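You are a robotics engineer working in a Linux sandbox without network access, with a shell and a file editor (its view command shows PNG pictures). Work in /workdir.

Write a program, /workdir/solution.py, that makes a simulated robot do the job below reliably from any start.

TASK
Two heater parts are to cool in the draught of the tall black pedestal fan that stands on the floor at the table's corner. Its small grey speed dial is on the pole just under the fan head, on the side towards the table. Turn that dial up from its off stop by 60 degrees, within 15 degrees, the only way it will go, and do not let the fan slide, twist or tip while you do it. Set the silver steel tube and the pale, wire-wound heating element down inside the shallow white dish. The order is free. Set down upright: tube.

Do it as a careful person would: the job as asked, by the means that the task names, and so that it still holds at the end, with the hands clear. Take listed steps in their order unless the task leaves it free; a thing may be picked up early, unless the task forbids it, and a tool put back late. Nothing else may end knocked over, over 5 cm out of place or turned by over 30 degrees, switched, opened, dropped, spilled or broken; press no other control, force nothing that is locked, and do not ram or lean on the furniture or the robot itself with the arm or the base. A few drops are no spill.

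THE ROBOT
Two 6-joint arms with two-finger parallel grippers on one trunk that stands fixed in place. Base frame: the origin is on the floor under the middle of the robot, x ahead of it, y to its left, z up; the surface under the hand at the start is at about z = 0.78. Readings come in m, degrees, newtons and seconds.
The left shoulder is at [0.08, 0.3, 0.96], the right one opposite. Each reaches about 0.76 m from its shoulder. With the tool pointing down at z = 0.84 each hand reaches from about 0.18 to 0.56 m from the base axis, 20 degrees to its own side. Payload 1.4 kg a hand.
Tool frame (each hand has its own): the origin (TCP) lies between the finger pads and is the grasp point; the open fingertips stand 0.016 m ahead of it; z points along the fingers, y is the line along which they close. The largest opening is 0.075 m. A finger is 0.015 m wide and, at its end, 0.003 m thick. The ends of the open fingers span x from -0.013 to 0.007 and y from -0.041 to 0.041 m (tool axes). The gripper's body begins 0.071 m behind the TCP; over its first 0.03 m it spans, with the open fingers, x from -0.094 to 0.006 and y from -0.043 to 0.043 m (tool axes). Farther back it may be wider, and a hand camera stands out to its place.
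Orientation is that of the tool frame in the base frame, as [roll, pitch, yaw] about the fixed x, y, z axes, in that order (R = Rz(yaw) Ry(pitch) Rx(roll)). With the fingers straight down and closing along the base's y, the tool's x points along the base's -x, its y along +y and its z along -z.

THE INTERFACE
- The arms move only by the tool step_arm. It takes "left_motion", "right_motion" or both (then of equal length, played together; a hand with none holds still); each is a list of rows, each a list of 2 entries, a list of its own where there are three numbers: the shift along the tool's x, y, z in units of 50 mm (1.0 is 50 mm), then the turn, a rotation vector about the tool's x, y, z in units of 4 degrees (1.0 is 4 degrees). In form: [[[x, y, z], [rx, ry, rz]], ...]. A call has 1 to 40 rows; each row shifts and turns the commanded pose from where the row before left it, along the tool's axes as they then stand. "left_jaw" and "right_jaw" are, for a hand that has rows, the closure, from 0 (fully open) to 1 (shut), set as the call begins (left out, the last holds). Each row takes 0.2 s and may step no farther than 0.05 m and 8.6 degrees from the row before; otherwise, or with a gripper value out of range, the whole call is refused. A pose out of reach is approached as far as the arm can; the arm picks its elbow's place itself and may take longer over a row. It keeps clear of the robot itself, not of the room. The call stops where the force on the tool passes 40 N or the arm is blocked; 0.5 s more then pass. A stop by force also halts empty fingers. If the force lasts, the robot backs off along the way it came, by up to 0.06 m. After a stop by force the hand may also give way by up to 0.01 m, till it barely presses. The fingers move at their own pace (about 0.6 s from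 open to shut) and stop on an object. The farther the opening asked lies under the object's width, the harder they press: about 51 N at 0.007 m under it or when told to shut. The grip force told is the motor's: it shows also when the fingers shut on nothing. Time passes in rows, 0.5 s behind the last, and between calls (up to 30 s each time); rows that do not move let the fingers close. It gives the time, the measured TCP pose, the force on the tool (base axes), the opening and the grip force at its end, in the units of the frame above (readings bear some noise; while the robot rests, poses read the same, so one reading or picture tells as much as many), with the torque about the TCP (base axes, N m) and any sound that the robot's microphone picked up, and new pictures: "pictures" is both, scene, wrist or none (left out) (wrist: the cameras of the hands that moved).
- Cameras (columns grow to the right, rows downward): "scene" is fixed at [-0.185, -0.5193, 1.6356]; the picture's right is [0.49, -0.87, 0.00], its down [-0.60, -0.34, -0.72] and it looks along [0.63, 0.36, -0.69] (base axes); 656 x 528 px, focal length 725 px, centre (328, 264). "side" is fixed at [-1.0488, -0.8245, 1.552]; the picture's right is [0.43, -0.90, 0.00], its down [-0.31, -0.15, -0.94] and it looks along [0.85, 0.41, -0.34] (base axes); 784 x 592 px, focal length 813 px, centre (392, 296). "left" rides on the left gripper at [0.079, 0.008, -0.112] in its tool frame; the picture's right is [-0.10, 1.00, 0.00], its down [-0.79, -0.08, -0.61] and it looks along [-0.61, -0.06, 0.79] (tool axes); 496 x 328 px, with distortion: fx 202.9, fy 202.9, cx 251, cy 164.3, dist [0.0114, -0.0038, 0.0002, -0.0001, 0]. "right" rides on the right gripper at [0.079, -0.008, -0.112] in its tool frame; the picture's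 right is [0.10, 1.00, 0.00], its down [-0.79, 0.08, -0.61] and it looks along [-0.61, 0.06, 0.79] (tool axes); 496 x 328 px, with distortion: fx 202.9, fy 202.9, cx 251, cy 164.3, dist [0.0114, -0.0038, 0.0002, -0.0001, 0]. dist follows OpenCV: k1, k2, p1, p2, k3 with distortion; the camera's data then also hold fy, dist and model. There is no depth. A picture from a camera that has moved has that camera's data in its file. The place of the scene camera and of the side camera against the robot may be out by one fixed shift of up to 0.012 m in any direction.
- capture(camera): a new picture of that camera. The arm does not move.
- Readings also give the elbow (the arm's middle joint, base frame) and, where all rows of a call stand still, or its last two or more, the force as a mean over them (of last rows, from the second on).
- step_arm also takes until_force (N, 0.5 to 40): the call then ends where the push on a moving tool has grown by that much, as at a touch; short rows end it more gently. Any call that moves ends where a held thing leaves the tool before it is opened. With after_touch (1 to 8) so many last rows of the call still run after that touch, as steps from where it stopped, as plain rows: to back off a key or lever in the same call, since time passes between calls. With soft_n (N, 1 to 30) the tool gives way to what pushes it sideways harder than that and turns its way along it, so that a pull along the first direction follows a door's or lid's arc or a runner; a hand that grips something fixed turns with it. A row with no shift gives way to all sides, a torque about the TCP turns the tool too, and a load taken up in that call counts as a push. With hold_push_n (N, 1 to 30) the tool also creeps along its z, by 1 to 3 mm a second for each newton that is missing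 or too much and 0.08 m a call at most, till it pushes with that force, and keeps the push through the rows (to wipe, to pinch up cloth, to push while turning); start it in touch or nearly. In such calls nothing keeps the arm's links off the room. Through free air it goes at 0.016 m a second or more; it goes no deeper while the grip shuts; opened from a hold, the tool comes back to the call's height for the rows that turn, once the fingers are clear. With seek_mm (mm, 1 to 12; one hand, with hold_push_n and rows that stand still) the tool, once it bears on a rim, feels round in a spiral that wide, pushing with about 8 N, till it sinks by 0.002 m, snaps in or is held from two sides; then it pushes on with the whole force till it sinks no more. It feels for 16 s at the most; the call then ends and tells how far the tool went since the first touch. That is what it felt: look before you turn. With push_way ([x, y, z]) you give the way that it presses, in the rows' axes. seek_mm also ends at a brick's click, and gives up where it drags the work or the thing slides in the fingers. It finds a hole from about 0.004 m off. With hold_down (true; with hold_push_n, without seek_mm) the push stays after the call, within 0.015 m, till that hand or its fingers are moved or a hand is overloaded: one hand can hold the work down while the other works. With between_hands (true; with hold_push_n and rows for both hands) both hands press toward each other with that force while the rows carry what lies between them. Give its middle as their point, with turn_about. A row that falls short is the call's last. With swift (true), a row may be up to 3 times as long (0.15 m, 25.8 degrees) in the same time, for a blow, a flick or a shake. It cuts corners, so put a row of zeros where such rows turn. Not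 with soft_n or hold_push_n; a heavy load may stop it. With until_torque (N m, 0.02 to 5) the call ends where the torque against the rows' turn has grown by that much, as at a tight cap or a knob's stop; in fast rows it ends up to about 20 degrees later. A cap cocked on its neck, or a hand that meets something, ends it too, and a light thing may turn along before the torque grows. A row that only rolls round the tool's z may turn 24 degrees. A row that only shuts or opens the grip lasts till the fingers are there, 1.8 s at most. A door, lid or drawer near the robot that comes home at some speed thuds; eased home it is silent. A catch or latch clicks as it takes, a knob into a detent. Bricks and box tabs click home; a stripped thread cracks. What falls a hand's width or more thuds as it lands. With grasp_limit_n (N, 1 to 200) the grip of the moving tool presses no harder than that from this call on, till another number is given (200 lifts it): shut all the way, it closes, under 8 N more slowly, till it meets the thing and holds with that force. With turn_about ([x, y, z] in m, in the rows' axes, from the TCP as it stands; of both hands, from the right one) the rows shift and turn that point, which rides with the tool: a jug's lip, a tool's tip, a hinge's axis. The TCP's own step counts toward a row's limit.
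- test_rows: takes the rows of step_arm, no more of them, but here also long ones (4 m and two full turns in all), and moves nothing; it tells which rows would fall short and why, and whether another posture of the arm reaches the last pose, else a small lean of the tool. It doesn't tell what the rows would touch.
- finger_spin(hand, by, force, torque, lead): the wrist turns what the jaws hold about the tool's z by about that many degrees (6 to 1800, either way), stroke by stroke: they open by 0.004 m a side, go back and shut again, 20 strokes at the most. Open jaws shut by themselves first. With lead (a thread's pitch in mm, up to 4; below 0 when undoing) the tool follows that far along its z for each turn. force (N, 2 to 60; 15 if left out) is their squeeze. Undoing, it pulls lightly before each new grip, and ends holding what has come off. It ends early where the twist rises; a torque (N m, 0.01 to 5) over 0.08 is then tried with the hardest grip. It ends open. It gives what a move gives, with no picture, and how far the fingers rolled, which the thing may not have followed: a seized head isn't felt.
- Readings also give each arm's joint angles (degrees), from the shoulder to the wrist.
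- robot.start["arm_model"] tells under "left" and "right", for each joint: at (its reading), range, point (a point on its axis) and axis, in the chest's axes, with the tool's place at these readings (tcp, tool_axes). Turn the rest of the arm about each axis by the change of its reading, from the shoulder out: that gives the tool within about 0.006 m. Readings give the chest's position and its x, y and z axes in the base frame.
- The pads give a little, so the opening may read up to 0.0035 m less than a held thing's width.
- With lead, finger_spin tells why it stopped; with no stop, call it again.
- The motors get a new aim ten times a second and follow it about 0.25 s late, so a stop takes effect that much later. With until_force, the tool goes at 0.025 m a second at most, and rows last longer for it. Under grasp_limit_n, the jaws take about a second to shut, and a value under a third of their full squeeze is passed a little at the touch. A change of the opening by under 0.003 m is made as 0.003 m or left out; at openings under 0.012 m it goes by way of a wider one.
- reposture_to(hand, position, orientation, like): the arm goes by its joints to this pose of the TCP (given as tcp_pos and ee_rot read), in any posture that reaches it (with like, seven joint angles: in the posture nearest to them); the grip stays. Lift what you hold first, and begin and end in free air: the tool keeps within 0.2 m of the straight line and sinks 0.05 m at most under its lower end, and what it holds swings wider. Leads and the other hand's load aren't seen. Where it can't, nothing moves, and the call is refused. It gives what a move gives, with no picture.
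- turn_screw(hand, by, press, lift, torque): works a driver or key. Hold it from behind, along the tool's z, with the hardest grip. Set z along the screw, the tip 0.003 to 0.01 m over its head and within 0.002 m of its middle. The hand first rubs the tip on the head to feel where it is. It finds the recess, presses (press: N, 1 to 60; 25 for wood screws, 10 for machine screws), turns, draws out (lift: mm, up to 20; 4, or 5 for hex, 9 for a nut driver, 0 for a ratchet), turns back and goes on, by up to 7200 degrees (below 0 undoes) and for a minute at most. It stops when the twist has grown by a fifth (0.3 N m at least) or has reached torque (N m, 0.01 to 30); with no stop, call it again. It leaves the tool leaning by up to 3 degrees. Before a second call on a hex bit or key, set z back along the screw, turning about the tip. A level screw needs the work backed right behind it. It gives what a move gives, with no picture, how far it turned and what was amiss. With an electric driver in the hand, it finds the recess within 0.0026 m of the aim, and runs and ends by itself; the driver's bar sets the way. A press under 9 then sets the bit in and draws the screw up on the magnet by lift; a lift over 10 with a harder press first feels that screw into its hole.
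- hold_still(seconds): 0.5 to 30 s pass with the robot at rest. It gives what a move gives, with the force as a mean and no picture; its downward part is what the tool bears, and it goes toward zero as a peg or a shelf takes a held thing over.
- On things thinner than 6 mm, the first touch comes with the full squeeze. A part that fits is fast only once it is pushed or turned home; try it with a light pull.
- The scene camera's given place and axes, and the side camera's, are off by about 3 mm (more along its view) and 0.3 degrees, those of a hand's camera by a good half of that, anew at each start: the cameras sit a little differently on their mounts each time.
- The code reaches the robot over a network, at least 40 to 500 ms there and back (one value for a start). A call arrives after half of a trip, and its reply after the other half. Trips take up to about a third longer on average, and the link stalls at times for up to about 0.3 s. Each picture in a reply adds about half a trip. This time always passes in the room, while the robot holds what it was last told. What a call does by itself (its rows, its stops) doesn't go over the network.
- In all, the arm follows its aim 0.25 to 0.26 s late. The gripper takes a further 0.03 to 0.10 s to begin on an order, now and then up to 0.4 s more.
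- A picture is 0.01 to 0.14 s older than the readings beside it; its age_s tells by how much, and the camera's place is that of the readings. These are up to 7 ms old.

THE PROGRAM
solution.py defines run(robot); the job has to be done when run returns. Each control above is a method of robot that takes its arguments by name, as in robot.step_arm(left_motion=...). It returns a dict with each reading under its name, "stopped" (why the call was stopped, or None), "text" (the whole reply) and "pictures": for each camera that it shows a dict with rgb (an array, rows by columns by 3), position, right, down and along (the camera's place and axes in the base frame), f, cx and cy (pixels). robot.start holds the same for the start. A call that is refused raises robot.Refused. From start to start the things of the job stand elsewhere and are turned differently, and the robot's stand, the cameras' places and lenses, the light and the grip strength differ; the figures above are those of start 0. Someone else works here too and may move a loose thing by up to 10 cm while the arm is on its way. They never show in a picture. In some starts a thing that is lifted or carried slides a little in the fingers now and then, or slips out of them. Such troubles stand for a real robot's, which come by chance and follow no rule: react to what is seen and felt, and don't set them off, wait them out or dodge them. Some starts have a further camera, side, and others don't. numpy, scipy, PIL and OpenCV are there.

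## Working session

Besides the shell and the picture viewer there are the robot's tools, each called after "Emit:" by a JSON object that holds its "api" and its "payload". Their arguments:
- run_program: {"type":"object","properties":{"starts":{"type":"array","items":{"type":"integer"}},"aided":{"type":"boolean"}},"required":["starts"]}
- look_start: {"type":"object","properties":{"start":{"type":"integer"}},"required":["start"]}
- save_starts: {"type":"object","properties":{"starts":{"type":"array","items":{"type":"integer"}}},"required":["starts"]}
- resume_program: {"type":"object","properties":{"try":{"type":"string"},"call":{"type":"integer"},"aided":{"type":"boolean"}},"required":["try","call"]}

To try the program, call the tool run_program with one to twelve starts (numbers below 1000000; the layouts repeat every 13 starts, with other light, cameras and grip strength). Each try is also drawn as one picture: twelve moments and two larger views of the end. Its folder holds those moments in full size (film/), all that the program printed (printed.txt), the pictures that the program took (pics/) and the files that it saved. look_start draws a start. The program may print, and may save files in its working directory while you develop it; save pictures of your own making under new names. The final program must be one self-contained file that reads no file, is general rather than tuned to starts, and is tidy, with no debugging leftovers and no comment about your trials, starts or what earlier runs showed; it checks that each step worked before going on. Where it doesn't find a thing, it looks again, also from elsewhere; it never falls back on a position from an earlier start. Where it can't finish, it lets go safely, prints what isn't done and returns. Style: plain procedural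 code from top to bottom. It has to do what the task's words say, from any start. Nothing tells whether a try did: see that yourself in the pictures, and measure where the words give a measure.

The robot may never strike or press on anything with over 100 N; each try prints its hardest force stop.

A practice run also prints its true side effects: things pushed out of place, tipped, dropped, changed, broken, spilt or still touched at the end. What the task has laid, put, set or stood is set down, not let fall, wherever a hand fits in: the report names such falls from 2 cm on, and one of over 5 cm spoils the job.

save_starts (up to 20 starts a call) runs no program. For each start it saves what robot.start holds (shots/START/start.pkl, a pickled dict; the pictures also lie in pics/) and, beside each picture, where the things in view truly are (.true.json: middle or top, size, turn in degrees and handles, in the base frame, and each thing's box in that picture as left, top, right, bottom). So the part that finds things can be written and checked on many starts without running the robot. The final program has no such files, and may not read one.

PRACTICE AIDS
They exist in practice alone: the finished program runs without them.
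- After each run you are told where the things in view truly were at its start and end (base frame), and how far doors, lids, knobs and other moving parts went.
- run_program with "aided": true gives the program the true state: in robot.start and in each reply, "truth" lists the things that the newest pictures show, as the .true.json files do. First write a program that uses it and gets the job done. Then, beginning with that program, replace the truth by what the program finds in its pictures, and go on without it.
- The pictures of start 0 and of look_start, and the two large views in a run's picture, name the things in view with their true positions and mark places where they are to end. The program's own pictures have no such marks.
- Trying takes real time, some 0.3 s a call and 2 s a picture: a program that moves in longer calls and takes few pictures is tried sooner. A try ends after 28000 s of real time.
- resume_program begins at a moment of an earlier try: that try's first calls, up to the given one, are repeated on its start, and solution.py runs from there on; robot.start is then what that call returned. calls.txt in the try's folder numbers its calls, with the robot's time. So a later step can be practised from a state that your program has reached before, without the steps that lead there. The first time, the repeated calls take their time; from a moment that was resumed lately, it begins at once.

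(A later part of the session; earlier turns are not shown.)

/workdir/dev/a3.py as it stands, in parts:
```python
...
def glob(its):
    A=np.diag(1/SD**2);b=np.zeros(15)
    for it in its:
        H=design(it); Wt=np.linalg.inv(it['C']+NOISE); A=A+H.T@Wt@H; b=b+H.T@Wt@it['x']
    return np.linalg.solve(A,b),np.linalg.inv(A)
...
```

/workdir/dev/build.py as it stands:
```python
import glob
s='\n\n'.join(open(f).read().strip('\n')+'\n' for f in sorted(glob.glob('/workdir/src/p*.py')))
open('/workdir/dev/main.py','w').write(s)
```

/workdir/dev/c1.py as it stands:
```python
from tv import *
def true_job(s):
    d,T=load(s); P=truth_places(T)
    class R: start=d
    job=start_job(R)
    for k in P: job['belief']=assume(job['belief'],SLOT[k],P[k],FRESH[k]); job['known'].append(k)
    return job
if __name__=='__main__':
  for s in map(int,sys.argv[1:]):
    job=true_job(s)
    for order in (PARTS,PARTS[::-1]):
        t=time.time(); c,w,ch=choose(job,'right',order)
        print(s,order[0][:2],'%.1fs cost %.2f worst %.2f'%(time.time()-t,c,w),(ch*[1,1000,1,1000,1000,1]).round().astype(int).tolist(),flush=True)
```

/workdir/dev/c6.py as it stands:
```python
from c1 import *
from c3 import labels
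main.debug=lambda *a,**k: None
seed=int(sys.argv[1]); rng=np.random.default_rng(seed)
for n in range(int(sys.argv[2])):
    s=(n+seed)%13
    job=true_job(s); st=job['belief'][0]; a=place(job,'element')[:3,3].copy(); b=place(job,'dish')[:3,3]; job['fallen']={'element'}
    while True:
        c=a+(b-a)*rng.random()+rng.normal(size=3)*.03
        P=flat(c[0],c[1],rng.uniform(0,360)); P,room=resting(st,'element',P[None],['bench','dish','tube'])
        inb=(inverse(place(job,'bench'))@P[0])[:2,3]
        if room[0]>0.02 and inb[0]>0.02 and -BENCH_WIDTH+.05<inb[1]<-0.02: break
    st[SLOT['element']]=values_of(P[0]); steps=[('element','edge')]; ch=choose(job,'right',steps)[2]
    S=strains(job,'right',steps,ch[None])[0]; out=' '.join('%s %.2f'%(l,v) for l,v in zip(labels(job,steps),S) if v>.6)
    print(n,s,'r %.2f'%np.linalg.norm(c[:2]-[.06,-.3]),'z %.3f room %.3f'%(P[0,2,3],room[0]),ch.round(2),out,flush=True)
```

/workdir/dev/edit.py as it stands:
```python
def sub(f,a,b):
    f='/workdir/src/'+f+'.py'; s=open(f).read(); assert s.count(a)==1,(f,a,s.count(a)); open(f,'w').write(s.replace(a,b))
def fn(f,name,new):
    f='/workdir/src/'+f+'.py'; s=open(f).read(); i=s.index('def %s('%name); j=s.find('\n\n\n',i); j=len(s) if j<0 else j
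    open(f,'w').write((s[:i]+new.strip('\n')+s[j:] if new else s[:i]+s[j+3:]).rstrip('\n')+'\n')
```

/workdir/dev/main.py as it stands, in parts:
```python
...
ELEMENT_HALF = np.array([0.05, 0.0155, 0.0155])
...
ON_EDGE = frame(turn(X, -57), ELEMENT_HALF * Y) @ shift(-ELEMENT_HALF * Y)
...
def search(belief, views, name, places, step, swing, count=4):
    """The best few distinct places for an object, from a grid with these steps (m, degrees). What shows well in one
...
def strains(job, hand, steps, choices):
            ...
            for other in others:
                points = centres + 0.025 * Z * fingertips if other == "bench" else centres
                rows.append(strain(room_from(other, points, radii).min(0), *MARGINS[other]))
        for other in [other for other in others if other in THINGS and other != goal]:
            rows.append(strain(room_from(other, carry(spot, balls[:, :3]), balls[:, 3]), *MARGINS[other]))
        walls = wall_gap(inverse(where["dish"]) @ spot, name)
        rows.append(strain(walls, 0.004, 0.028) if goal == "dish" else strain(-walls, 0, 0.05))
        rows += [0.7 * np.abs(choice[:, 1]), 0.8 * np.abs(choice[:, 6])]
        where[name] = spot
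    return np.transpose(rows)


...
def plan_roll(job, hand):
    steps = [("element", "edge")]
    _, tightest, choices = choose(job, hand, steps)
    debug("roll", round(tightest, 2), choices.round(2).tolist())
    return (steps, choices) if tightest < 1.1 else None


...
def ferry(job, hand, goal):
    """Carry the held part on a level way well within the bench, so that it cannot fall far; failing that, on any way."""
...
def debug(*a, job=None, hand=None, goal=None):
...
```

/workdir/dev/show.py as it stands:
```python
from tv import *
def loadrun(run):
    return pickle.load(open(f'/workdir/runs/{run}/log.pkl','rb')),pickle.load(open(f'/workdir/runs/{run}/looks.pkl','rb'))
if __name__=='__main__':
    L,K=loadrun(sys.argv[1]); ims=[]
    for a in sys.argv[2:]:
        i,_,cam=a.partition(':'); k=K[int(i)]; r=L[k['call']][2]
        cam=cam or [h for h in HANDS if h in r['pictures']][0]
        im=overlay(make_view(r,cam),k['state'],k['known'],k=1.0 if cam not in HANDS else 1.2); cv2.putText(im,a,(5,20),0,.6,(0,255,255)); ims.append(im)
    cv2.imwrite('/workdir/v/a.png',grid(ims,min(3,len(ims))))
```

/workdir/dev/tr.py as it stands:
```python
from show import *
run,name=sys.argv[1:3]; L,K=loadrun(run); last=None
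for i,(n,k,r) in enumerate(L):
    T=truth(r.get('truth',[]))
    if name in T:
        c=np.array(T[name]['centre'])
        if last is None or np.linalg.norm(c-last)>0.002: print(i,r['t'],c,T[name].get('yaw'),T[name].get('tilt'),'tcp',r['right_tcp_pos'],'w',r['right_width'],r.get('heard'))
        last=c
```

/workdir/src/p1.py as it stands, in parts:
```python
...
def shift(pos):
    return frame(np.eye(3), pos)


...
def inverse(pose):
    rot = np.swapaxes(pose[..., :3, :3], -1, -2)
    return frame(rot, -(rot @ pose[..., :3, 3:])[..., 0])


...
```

```bash
cd /workdir/dev; cat > ed.py <<'E'
from edit import *
sub('p5','''        where[name] = spot
''','''        where[name] = spot @ inverse(ON_EDGE) @ shift(2 * ELEMENT_HALF * Y) if goal == "edge" else spot
''')
sub('p5','''    steps = [("element", "edge")]
''','''    steps = [("element", "edge"), ("element", "dish")]
''')
E
python ed.py; python build.py; sed -i "s/steps=\[('element','edge')\]/steps=[('element','edge'),('element','dish')]/" c6.py; python c6.py 0 20
```

```text
0 0 r 0.29 z 0.780 room 0.043 [[-0.05 -0.52 -0.89 -0.78  0.    0.55  0.07]
 [ 0.32  0.33  0.54 -0.08  0.02  0.11  0.29]] 0el.put.bench 0.94
1 1 r 0.34 z 0.780 room 0.050 [[ 0.24 -0.12 -0.8  -0.9  -1.    0.43 -0.05]
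 [ 0.71  0.79  0.84  0.25 -0.31  0.01  0.18]] 0el.put.bench 0.75 1el.take.bench 0.63
2 2 r 0.35 z 0.780 room 0.050 [[ 0.26 -0.55 -0.37 -0.45  1.    0.19  0.45]
 [ 0.45  0.31 -0.07 -0.15  0.02  0.2   0.06]] 0el.put.bench 0.76 0el.take.tube 0.68
3 3 r 0.33 z 0.780 room 0.050 [[ 0.1   0.25 -0.15 -0.59  1.    0.25 -0.17]
 [ 0.3   0.08  0.03  0.08  0.13 -0.07  0.04]] 0el.put.bench 0.83
4 4 r 0.57 z 0.780 room 0.037 [[ 0.4   0.23 -0.31 -0.38  1.    0.18  0.76]
 [ 0.63  0.09 -0.23 -0.28 -0.    0.51  0.21]] 0el.put.bench 0.80 0el.take.dish 0.66 0side 0.61
5 5 r 0.54 z 0.780 room 0.050 [[ 0.65 -0.94  0.51 -0.91  0.98  0.71 -0.98]
 [ 0.73  0.7  -0.65  0.45  0.   -0.45  0.21]] 0el.put.bench 0.91 0el.take.reach 1.05 0along 0.66 0side 0.78 1wall 0.60
6 6 r 0.57 z 0.784 room 0.029 [[ 0.42  0.32 -0.25 -0.28 -0.74  0.06 -0.67]
 [ 0.62  0.19 -0.32  0.08  0.    0.5  -0.02]] 0el.put.bench 0.80 0el.take.fan 0.92
7 7 r 0.54 z 0.780 room 0.050 [[ 0.54 -0.16 -0.31 -0.86  0.99 -0.09 -0.22]
 [ 0.71 -0.47  0.06 -0.27  0.01 -0.22 -0.13]] 0el.put.bench 0.85
8 8 r 0.38 z 0.780 room 0.050 [[ 0.16  0.34 -0.42 -0.6   1.    0.23 -0.1 ]
 [ 0.43  0.11  0.05 -0.04  0.02 -0.98 -0.07]] 0el.put.bench 0.79
9 9 r 0.43 z 0.780 room 0.048 [[ 0.23 -0.31 -0.79 -0.73 -0.17  0.58  0.07]
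 [ 0.45 -0.1   0.89  0.41  0.   -0.51  0.07]] 0el.put.bench 0.75
10 10 r 0.53 z 0.784 room 0.035 [[ 0.33  0.04  0.05 -0.68  0.62  0.11  0.19]
 [ 0.24 -0.18 -0.31  0.04 -0.12 -0.12 -0.02]] 0el.put.bench 0.78
11 11 r 0.59 z 0.784 room 0.032 [[ 0.46  0.21  0.81 -0.26  0.35  0.48  0.15]
 [ 0.62 -0.21  0.85  0.   -0.02 -0.97 -0.26]] 0el.put.bench 0.82
12 12 r 0.64 z 0.780 room 0.050 [[ 0.71 -0.37 -0.15 -0.9  -0.5   0.08  0.42]
 [ 0.72 -0.75 -0.44  0.5   0.    0.51  0.2 ]] 0el.put.bench 0.94
13 0 r 0.35 z 0.780 room 0.050 [[ 0.04 -0.14  0.16 -0.73  0.82  0.21  0.09]
 [ 0.23 -0.32  0.35  0.1   0.01 -0.81 -0.19]] 0el.put.bench 0.87
14 1 r 0.45 z 0.780 room 0.050 [[ 0.18  0.46  0.47 -0.86 -0.5   0.05 -0.3 ]
 [ 0.74 -0.64  0.08  0.24 -0.1   1.    0.25]] 0el.put.bench 0.78 1el.put.bench 0.66
15 2 r 0.37 z 0.780 room 0.031 [[ 0.42 -1.    0.31 -0.44  1.    0.1   0.35]
 [ 0.41 -0.07  0.14  0.07 -0.03  0.2   0.07]] 0el.put.bench 0.80 0el.take.reach 0.70 0el.take.tube 0.69 0along 0.70
16 3 r 0.36 z 0.780 room 0.050 [[ 0.23 -0.   -0.13 -0.57  1.    0.19  0.13]
 [ 0.32  0.07  0.45 -0.06  0.05 -0.05  0.06]] 0el.put.bench 0.75
17 4 r 0.54 z 0.780 room 0.050 [[ 0.34 -0.08 -0.97 -0.83 -0.7   0.55  0.32]
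 [ 0.65  0.04  0.55 -0.26  0.   -0.72  0.15]] 0el.put.bench 0.78
18 5 r 0.56 z 0.780 room 0.037 [[ 0.3   1.    0.48 -0.89  0.79  0.18  1.  ]
 [ 0.73 -0.55  0.05  0.4  -0.    0.59 -0.08]] 0el.put.bench 0.77 0el.take.reach 2.66 0el.take.bench 0.88 0along 0.70 0side 0.80 1el.put.bench 0.62 1wall 0.63
19 6 r 0.35 z 0.780 room 0.048 [[ 0.24  0.13 -0.16 -0.33 -0.39  0.09 -0.09]
 [ 0.52 -0.19  0.39  0.3  -0.    0.5   0.23]] 0el.put.bench 0.75
```

Emit:
{"api": "resume_program", "payload": {"try": "017_start26", "call": 27, "aided": true}}

```text
start 26: the program ran to its end; ended at 626 s after 175 calls; force stops 0; side effects: none; picture: runs/020_start26/film.png
truly, at the start (base frame, m): second line fan speed dial middle [0.623, 0.11, 0.955], turned to 0.0 degrees (shut 0.0, open 180.0); returned heating element middle [0.329, -0.287, 0.795], turned 2.0 degrees; counting dish top [0.539, -0.433, 0.784], turned 97.0 degrees; sample heater tube middle [0.292, -0.361, 0.827], turned 96.0 degrees; counting dish middle [0.539, -0.433, 0.797], turned 97.0 degrees
truly, at the end (base frame, m): second line fan speed dial middle [0.623, 0.11, 0.955], turned to 0.0 degrees (shut 0.0, open 180.0); returned heating element middle [0.54, -0.411, 0.799], turned 50.0 degrees; counting dish top [0.54, -0.434, 0.784], turned 97.0 degrees; sample heater tube middle [0.573, -0.476, 0.831], turned -174.0 degrees; counting dish middle [0.54, -0.434, 0.797], turned 97.0 degrees
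truly, parts that move: second line fan speed dial turns from 0 (shut) to 180 (open) degrees: 0 at the start, 0 to 0 on the way, 0 at the end; second line fan rotor turns from 0 (shut) to 360 (open) degrees: -0 at the start, -0 to -0 on the way, -0 at the end; second line fan head turns from -12 (shut) to 16 (open) degrees: 0.1 at the start, 0.1 to 0.1 on the way, 0.1 at the end
[True, True]
```

```bash
cd /workdir; cd runs; ls -d 0[12][089]_*; s=020_start26; grep -v "^tally\|^find\|^fan\|^swung\|^plan\|^down\|^LOOK\|^take\|^put" $s/debug.txt | cut -c1-170 | head -64;  (cd ../dev; python tr.py $s element | awk '{k=$(NF-7)} k!=p{print} {p=k}')
```

```text
010_start0
010_start1
010_start5
010_start6
018_start21
019_start26
020_start26
brass 2 [[0.02, 0.02], [0.03, 0.01], [nan, nan], [0.02, 0.03]]
roll 0.8 [[0.14, 0.27, -0.31, -0.73, 0.97, 0.19, 0.01], [-0.08, 0.16, 0.0, 0.13, 0.22, -0.03, 0.05]]
shut t 187.9 None F [1.7, 0.0, 1.4] w 0.0304 21.2  off [-1.   0.1 -1.5] 0.3
lifted t 190.5 None F [-0.5, 0.0, -2.5] w 0.0304 22.4  off [-1.6 -1.  68. ] 0.6
spot 0.8322618481089068 [[0.0, -0.1, -0.05, -0.73, 1.0, 0.19, 0.0], [-0.08, 0.18, 0.01, 0.12, 0.25, -0.03, 0.08]]
ferry [ 0.    -0.12   0.012] 0.15 0.033
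open t 213.3 None F [1.4, 1.2, 1.8] w 0.0482 0.1 
brass 3 [[0.04, 0.02], [0.03, 0.02], [nan, nan], [0.05, 0.46]]
roll 0.82 [[0.11, 0.1, 0.35, -0.72, 0.98, 0.19, -0.2], [-0.1, 0.03, 0.0, 0.13, 0.2, -0.03, -0.11]]
shut t 286.1 None F [-0.5, -0.3, 1.6] w 0.0304 24.9  off [-0.4  0.6 -0.2] 0.3
lost t 288.5 stopped in row 6 (right hand): the held thing left the tool; the commanded pose is now the measured one F [-0.5, 0.4, 0.5] w 0.0 16.9 
lifted t 288.5 stopped in row 6 (right hand): the held thing left the tool; the commanded pose is now the measured one F [-0.5, 0.4, 0.5] w 0.0 16.9  off [-0.8 -0.1 34.5]
dropped t 288.5 stopped in row 6 (right hand): the held thing left the tool; the commanded pose is now the measured one F [-0.5, 0.4, 0.5] w 0.0 16.9 
brass 3 [[0.02, 0.02], [0.03, 0.01], [nan, nan], [0.03, 0.47]]
roll 0.9 [[-0.01, 0.36, -0.45, -0.67, 1.0, 0.25, -0.2], [0.21, -0.35, 0.06, 0.12, -0.02, -0.81, -0.35]]
shut t 358.3 None F [-0.9, -0.6, 1.5] w 0.0304 22.3  off [-0.4  0.4 -2.3] 0.3
lost t 361.3 stopped in row 9 (right hand): the held thing left the tool; the commanded pose is now the measured one F [1.0, 1.6, 1.2] w 0.0 7.2 
lifted t 361.3 stopped in row 9 (right hand): the held thing left the tool; the commanded pose is now the measured one F [1.0, 1.6, 1.2] w 0.0 7.2  off [-0.4 -1.2 68.1] 0
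dropped t 361.3 stopped in row 9 (right hand): the held thing left the tool; the commanded pose is now the measured one F [1.0, 1.6, 1.2] w 0.0 7.2 
brass 3 [[0.02, 0.02], [0.03, 0.02], [nan, nan], [nan, 0.36]]
roll 0.87 [[0.04, 0.46, 0.31, -0.66, 0.99, 0.24, -0.05], [0.2, -0.38, 0.2, 0.17, 0.05, -0.82, -0.23]]
shut t 429.9 None F [-3.4, 0.7, 0.0] w 0.0304 21.6  off [-2.1 -0.1 -2. ] 0.5
lifted t 432.5 None F [0.5, 0.3, -3.4] w 0.0304 21.9  off [-0.6 -0.1 69.8] 0.5
spot 0.9087482468707504 [[1.0, -0.15, 0.17, -0.67, 1.0, 0.24, -0.05], [0.19, -0.38, 0.2, 0.12, 0.03, -0.82, -0.3]]
ferry [ 0.    -0.09   0.012] 0.13 0.032
open t 455.3 None F [-1.2, 0.3, 2.7] w 0.0482 0.0 
brass 0 [[0.36, 0.62], [0.04, 0.02], [nan, nan], [0.07, nan]]
shut t 532.8 None F [1.2, -1.0, 2.2] w 0.0304 25.4  off [-0.5  0.  -1. ] 0.4
lifted t 535.3 None F [-3.1, 0.8, -2.9] w 0.0304 24.8  off [-1.3  0.6 70.3] 0.3
spot 0.6366730978877517 [[0.36, -0.07, -0.34, 0.31, 0.01, -0.26, -0.17], [0.42, 0.3, -0.54, -0.61, -0.45, -0.14, 0.08]]
ferry [ 0.    -0.03   0.012] 0.09 0.042
open t 557.5 None F [-2.3, 0.7, 1.5] w 0.0485 0.1 
shut t 589.9 None F [-2.2, 0.9, 1.5] w 0.038 22.2  off [0.6 0.3 0.7] 0.4
lifted t 592.4 None F [-4.0, 1.1, -3.8] w 0.038 21.8  off [-0.7 -0.  70.9] 0.4
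spot 0.25380715205322846 [[0.19, -0.01, 0.63, -0.63, -0.48, -0.06, 0.01]]
ferry [0.    0.    0.012] 0.09 0.041
open t 615.4 None F [0.5, -0.5, 2.3] w 0.0551 0.0 
1 132.8 [ 0.42  -0.28   0.795] 30.0 180 tcp [0.4662, -0.3622, 0.8912] w 0.0 None
24 196.9 [ 0.392 -0.321  0.871] 35.0 123 tcp [0.3885, -0.3006, 0.8901] w 0.0304 None
26 200.8 [ 0.395 -0.32   0.845] 35.0 122 tcp [0.3907, -0.2992, 0.8638] w 0.0304 None
27 202.1 [ 0.394 -0.32   0.836] 35.0 123 tcp [0.3892, -0.3005, 0.855] w 0.0304 None
29 204.9 [ 0.396 -0.319  0.819] 35.0 122 tcp [0.3917, -0.2991, 0.8369] w 0.0304 None
30 206.3 [ 0.393 -0.32   0.809] 35.0 123 tcp [0.389, -0.3005, 0.8274] w 0.0304 None
32 209.0 [ 0.397 -0.323  0.801] 34.0 121 tcp [0.3921, -0.3013, 0.8187] w 0.0304 None
35 213.3 [ 0.395 -0.321  0.8  ] 34.0 114 tcp [0.3934, -0.3026, 0.8235] w 0.0482 None
36 215.9 [ 0.388 -0.313  0.795] 39.0 90 tcp [0.3529, -0.2636, 0.8421] w 0.0485 None
100 438.6 [ 0.409 -0.326  0.87 ] 47.0 33 tcp [0.4049, -0.3, 0.8908] w 0.0304 None
107 449.6 [ 0.41  -0.325  0.803] 47.0 32 tcp [0.4049, -0.2997, 0.8225] w 0.0304 None
108 450.9 [ 0.411 -0.327  0.802] 46.0 31 tcp [0.4058, -0.3008, 0.8212] w 0.0304 None
111 455.3 [ 0.408 -0.325  0.8  ] 46.0 22 tcp [0.4068, -0.301, 0.8236] w 0.0482 None
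112 457.8 [ 0.403 -0.32   0.795] 50.0 0 tcp [0.3672, -0.2611, 0.8469] w 0.0485 None
134 540.7 [ 0.536 -0.413  0.871] 50.0 1 tcp [0.5356, -0.4141, 0.879] w 0.0304 None
139 548.8 [ 0.538 -0.41   0.815] 51.0 2 tcp [0.5369, -0.4117, 0.8238] w 0.0304 None
140 550.4 [ 0.538 -0.411  0.805] 51.0 1 tcp [0.537, -0.4124, 0.8133] w 0.0304 None
```

```bash
cd /workdir/runs; cat > ../dev/scan.py <<'E'
import sys,glob,re
for d in sorted(glob.glob('/workdir/runs/%s_*'%sys.argv[1]),key=lambda d:int(d.split('start')[1])):
    L=open(d+'/debug.txt').read().split('\n'); o=[]
    for l in L:
        w=l.split()
        if not w: continue
        if w[0]=='LOOK': o.append('L')
        elif w[0]=='lost': o.append('LOST(%s)'%l[10:60])
        elif w[0]=='dropped': o.append('DROP')
        elif w[0]=='shut': o.append('shut%s'%re.search(r' w (\S+)',l).group(1)[1:])
        elif w[0]=='ferry': o.append('ferry(%s)'%' '.join(w[-2:]))
        elif w[0]=='spot': o.append('s%.2f'%float(w[1]))
        elif w[0]=='down': last=l
        elif w[0]=='open': o.append('open@%s'%re.search(r'off \[(.*)\]',last).group(1).split()[-1])
        elif w[0]=='pointer': o.append('ptr %s %.2f'%(w[1],float(w[2])))
        elif w[0] in('brass','roll','grooves'): o.append(w[0]+w[1][:4])
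    print(d[14:],' '.join(o).replace('L L','LL').replace('L L','LL'))
E
python ../dev/scan.py 017; grep "^find\|^LOOK" 017_start26/debug.txt | cut -c1-170 | head -44
```

```text
017_start21 LLLLLLLL shut.0304 LOST(.8 stopped in row 10 (right hand): the held thing ) DROP LLLL shut.0304 L s0.50 ferry(0.07 0.042) LL open@-0.5 LLL shut.0382 L s0.47 ferry(0.07 0.042) LL open@-1. L shut.0269 shut.0273 shut.0277 ptr 58 0.51 ptr 56 0.64 L
017_start22 LLLLL shut.0304 L s0.52 ferry(0.16 0.031) LL open@3.8 LLL shut.0374 L s0.09 ferry(0.09 0.04) LL open@-0.3 L shut.0269 shut.0269 shut.0273 ptr 59 0.21 ptr 56 0.88 L
017_start23 LLLLL shut.0305 L s0.46 ferry(0.1 0.034) LL open@-0.8 LLL shut.0375 L s0.25 ferry(0.09 0.042) LL open@0.1 L shut.0275 shut.0275 shut.027 ptr 143 0.28 ptr 56 0.56 L
017_start24 LLLLLLLL shut.0304 L s0.42 ferry(0.07 0.02) LL open@2.1 LLL shut.0304 L s0.47 ferry(0.06 0.041) LL open@17.7 LLL shut.0376 L s0.40 ferry(0.07 0.04) LL open@-0.5 L shut.0276 shut.0276 shut.0274 ptr 65 0.74 L
017_start25 LLLLL shut.0368 L s0.61 ferry(0.06 0.041) LL open@-0.4 LLL shut.0304 L s0.58 ferry(0.12 0.039) LL open@-0.3 L shut.0276 shut.0276 shut.0276 ptr 166 0.32 ptr 195 0.25 ptr 68 0.51 ptr 59 0.35 L
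017_start26 LLLLLLLLLL shut.0304 L s0.64 ferry(0.17 0.019) LOST(.0 stopped in row 9 (right hand): the held thing l) DROP LLLLL shut.0304 L s0.67 ferry(0.13 0.037) LL open@-0.8 LLL shut.038 L s0.42 ferry(0.1 0.041) LL open@0. L shut.0274 shut.0274 shut.0277 ptr 57 0.73 L
017_start27 LLLLL shut.0304 L s0.75 ferry(0.1 0.04) LL open@1. LLL shut.0304 L s0.74 ferry(0.12 0.028) LL open@3.5 LLL shut.0372 L s0.68 ferry(0.06 0.04) LL open@-0.7 L shut.0272 shut.0272 shut.0276 ptr 195 0.31 ptr 62 0.34 ptr -15 0.22 ptr 172 0.35 L
017_start28 LLLLL shut.0304 L s0.61 ferry(0.11 0.033) LL open@-2.7 LLL shut.0374 L s0.08 ferry(0.06 0.042) LL open@-0.1 L shut.0276 shut.0276 shut.0276 ptr 58 0.53 ptr 62 0.82 L
017_start29 LLLLL shut.0305 L s0.61 ferry(0.11 0.032) LL open@-1. LLL shut.038 L s0.43 ferry(0.07 0.041) LL open@-0.7 L shut.0272 shut.0273 shut.0274 ptr 145 0.27 ptr 58 0.74 L
017_start30 LLLLLLLL shut.0303 L s0.53 ferry(0.11 0.032) LL open@0.1 LLL shut.0381 L s0.13 ferry(0.06 0.043) LL open@-0. L shut.0273 shut.0273 shut.027 ptr 61 0.78 L
017_start31 LLLLL shut.0304 L s0.86 ferry(0.08 0.021) LL open@0.1 LLL shut.0304 L s0.81 ferry(0.07 0.04) LL open@-1.2 LLL shut.0379 L s0.28 ferry(0.09 0.041) LL open@-0.2 L shut.0274 shut.0274 shut.0276 ptr 62 0.77 L
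017_start32 LLLLL shut.0304 L s0.55 ferry(0.15 0.04) LL open@0.7 LLL shut.0371 L s0.18 ferry(0.13 0.041) LL open@-0.2 L shut.0269 shut.0269 shut.0269 ptr 8 0.35 ptr 173 0.47 ptr 65 0.93 L
find bench [ 0.262 -0.241 -0.03   0.78   0.    -0.004] 96 [162. 212.] 1.0 [96, 95, 93, 95, 87]
find fan [  0.603   0.172 -59.666  -0.     -0.012   0.002] 153 [319. 458.] 1.0 [134, 139, 140, 63, 120, 153, 94]
LOOK 0 call 0 t 0.0 seen ['be', 'fa'] 
find bench [ 0.26  -0.252  0.225  0.78   0.009 -0.012] 126 [230. 272.] 1.0 [108, 93, 124, 117, 121, 126]
find fan [  0.601   0.146 -60.26   -0.     -0.004  -0.021] 246 [429. 585.] 1.0 [229, 246, 236, 149, 245, 168, 136, 235]
find dish [ 0.54  -0.433 96.44   0.78   0.026  0.004] 138 [261. 396.] 1.0 [138, 138, 137, 136]
find element [ 0.297 -0.358 17.23   0.78   0.028 -0.023] 3 [ 52. 161.] 0.91 [-15, -6, 3, -1]
find element [ 0.306 -0.356 17.583  0.78   0.029 -0.022] -1 [ 50. 170.] 0.86 [-15, -6, 3, -1]
find element [ 0.341 -0.327 31.79   0.78   0.033 -0.015] -6 [ 51. 189.] 0.24 [-15, -6, 3, -1]
find element [ 0.349 -0.325 30.16   0.78   0.033 -0.014] -15 [ 43. 191.] 0.23 [-15, -6, 3, -1]
find tube [ 0.293 -0.363 -4.687  0.78   0.023 -0.027] 60 [ 94. 113.] 1.99 [60, 60, 60, 59]
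LOOK 1 call 2 t 16.2 seen ['be', 'fa', 'di', 'tu'] 
find element [ 0.814 -0.611 -0.554  0.78   0.023 -0.033] 20 [42. 74.] 0.39 [17, 14, 20, -13]
find element [ 0.856 -0.611 -0.329  0.78   0.023 -0.033] 17 [43. 85.] 0.39 [17, 14, 20, -13]
find element [ 0.822 -0.612 -0.361  0.78   0.023 -0.033] 14 [44. 99.] 0.39 [17, 14, 20, -13]
find element [ 0.892 -0.593  0.744  0.78   0.022 -0.033] -13 [19. 63.] 0.14 [17, 14, 20, -13]
LOOK 2 call 5 t 54.2 seen ['be', 'fa', 'di', 'tu'] 
find element [ 0.806 -0.613  1.427  0.78   0.031 -0.047] 7 [14. 24.] 0.04 [5, -8, 2, 7]
find element [ 0.322 -0.585 78.913  0.78   0.053  0.018] 5 [29. 75.] 0.44 [5, -8, 2, 7]
find element [ 0.324 -0.587 73.066  0.78   0.053  0.018] 2 [25. 73.] 0.44 [5, -8, 2, 7]
find element [  0.587  -0.257 158.348   0.78   -0.004   0.056] -8 [19. 86.] 1.49 [5, -8, 2, 7]
LOOK 3 call 7 t 60.3 seen ['be', 'fa', 'di', 'tu'] 
find element [ 0.322 -0.595 57.803  0.78   0.066  0.005] 11 [38. 85.] 0.46 [3, 4, -4, 11]
find element [ 0.886 -0.565 -0.417  0.78   0.037 -0.055] 4 [10. 16.] 0.0 [3, 4, -4, 11]
find element [ 0.882 -0.565 -1.383  0.78   0.037 -0.055] 3 [11. 22.] 0.0 [3, 4, -4, 11]
find element [ 0.543 -0.409  4.02   0.784  0.05  -0.043] -4 [21. 78.] -0.19 [3, 4, -4, 11]
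LOOK 4 call 9 t 67.6 seen ['be', 'fa', 'di', 'tu'] 
find element [  0.836  -0.61  178.644   0.78   -0.022   0.066] 10 [ 44. 103.] 0.35 [9, 4, 10, 7, 9, 7, 4, 7, 3, 1, -8, 2]
find element [ 0.795 -0.61  -0.94   0.78   0.038 -0.058] 9 [ 44. 111.] 0.37 [9, 4, 10, 7, 9, 7, 4, 7, 3, 1, -8, 2]
find element [ 0.795 -0.61  -0.94   0.78   0.038 -0.058] 9 [ 44. 111.] 0.37 [9, 4, 10, 7, 9, 7, 4, 7, 3, 1, -8, 2]
find element [ 0.769 -0.61  -0.146  0.78   0.038 -0.059] 7 [ 44. 116.] 0.37 [9, 4, 10, 7, 9, 7, 4, 7, 3, 1, -8, 2]
find element [  0.845  -0.61  178.421   0.78   -0.022   0.067] 7 [39. 98.] 0.39 [9, 4, 10, 7, 9, 7, 4, 7, 3, 1, -8, 2]
find element [ 0.794 -0.61  -0.555  0.78   0.038 -0.059] 7 [ 41. 106.] 0.36 [9, 4, 10, 7, 9, 7, 4, 7, 3, 1, -8, 2]
find element [  0.854  -0.608 173.493   0.78   -0.022   0.067] 4 [34. 93.] 0.35 [9, 4, 10, 7, 9, 7, 4, 7, 3, 1, -8, 2]
find element [  0.854  -0.608 173.493   0.78   -0.022   0.067] 4 [34. 93.] 0.35 [9, 4, 10, 7, 9, 7, 4, 7, 3, 1, -8, 2]
find element [  0.408  -0.542  68.301   0.812 -41.063   0.478] 3 [25. 72.] 0.42 [9, 4, 10, 7, 9, 7, 4, 7, 3, 1, -8, 2]
find element [ 0.565 -0.501 18.503  0.81  31.691 -0.044] 2 [4. 7.] 0.49 [9, 4, 10, 7, 9, 7, 4, 7, 3, 1, -8, 2]
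find element [ 0.279 -0.59  15.082  0.814 42.533 -0.403] 1 [ 5. 10.] 0.49 [9, 4, 10, 7, 9, 7, 4, 7, 3, 1, -8, 2]
find element [  0.522  -0.439  17.139   0.829 -64.862  -1.471] -8 [ 29. 118.] 0.34 [9, 4, 10, 7, 9, 7, 4, 7, 3, 1, -8, 2]
LOOK 5 call 11 t 74.2 seen ['be', 'fa', 'di', 'tu'] 
find element [ 0.332 -0.287  2.263  0.78   0.039 -0.061] 28 [44. 53.] 1.0 [28, 27, 22, 0, 28, 27, -1, 22, 1, 2, 2, 19]
LOOK 6 call 13 t 89.6 seen ['be', 'fa', 'di', 'tu', 'el'] 
LOOK 7 call 15 t 99.1 seen ['be', 'fa', 'di', 'tu'] 
LOOK 8 call 18 t 113.3 seen ['be', 'fa', 'di', 'tu', 'el'] 
```

```bash
cd /workdir/dev; python show.py 017_start26 2 3 4 5 6 2:scene
```

```text
(no output)
```

View /workdir/v/a.png

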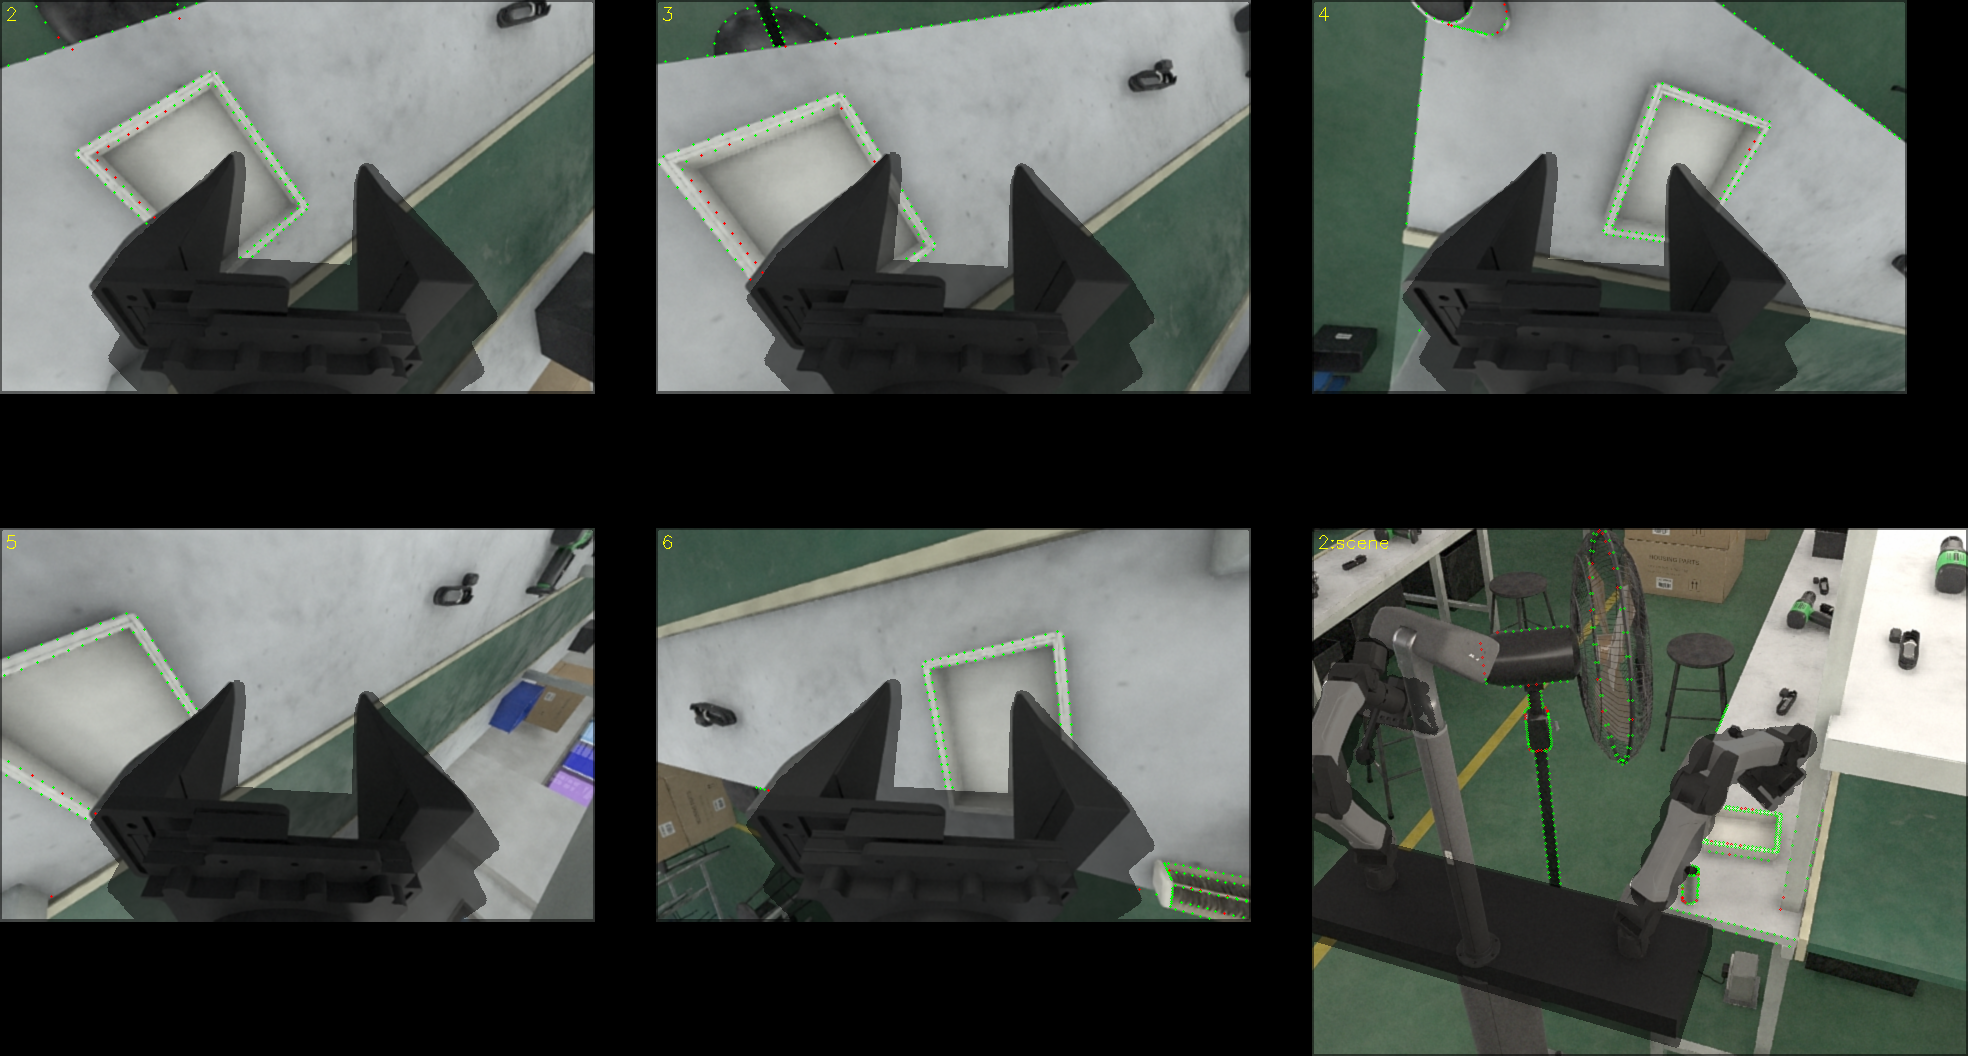

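```bash
cd /workdir; wc -l src/*.py; ls dev; ls runs | tail -30
```

```text
  299 src/p1.py
  480 src/p2.py
  199 src/p3.py
  235 src/p3b.py
  120 src/p4.py
  116 src/p5.py
  205 src/p6.py
    8 src/p9.py
 1662 total
__pycache__
a1.py
a10.py
a11.py
a2.py
a3.py
a4.py
a5.py
a6.py
a7.py
a8.py
a9.py
build.py
bundle.pkl
bundle.py
bundle2.pkl
bundle3.pkl
bundle3.py
bundle4.pkl
bundle4.py
c1.py
c2.py
c3.py
c4.py
c5.py
c5a.txt
c5b.txt
c6.py
core.py
d1.py
d2.py
dialplan.py
e1.py
e2.py
e3.py
e4.py
e5.py
ed.py
edit.py
el1.py
el2.pkl
el2.py
el3.py
err_002_start0.pkl
err_004_start0.pkl
errstudy.py
ex.py
f1.py
f2.py
fe1.py
final.py
g1.py
g2.py
g3.py
g5.py
g6.py
g7.py
harness.py
k1.py
l1.py
l2.py
l3.py
l4.py
l5.py
lag.py
lib.py
ly1.py
ly2.py
ly3.py
ly4.py
m1.py
m2.py
m3.py
main.py
mv.py
ptr.pkl
run10.sh
s1.py
s2.py
scan.py
show.py
solution_drop.py
solution_wrap.py
st1.py
t1.py
t10.py
t11.py
t12.py
t2.py
t3.py
t4.py
t5.py
t6.py
t7.py
t8.py
t9.py
tr.py
tv.py
v1.py
v2.py
v3.py
v4.py
vis.py
z1.py
z2.py
z3.py
012_start12
012_start20
012_start3
012_start7
013_start10
014_start10
015_start10
016_start0
016_start12
016_start2
016_start4
016_start5
016_start6
016_start8
016_start9
017_start21
017_start22
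017_start23
017_start24
017_start25
017_start26
017_start27
017_start28
017_start29
017_start30
017_start31
017_start32
018_start21
019_start26
020_start26
```

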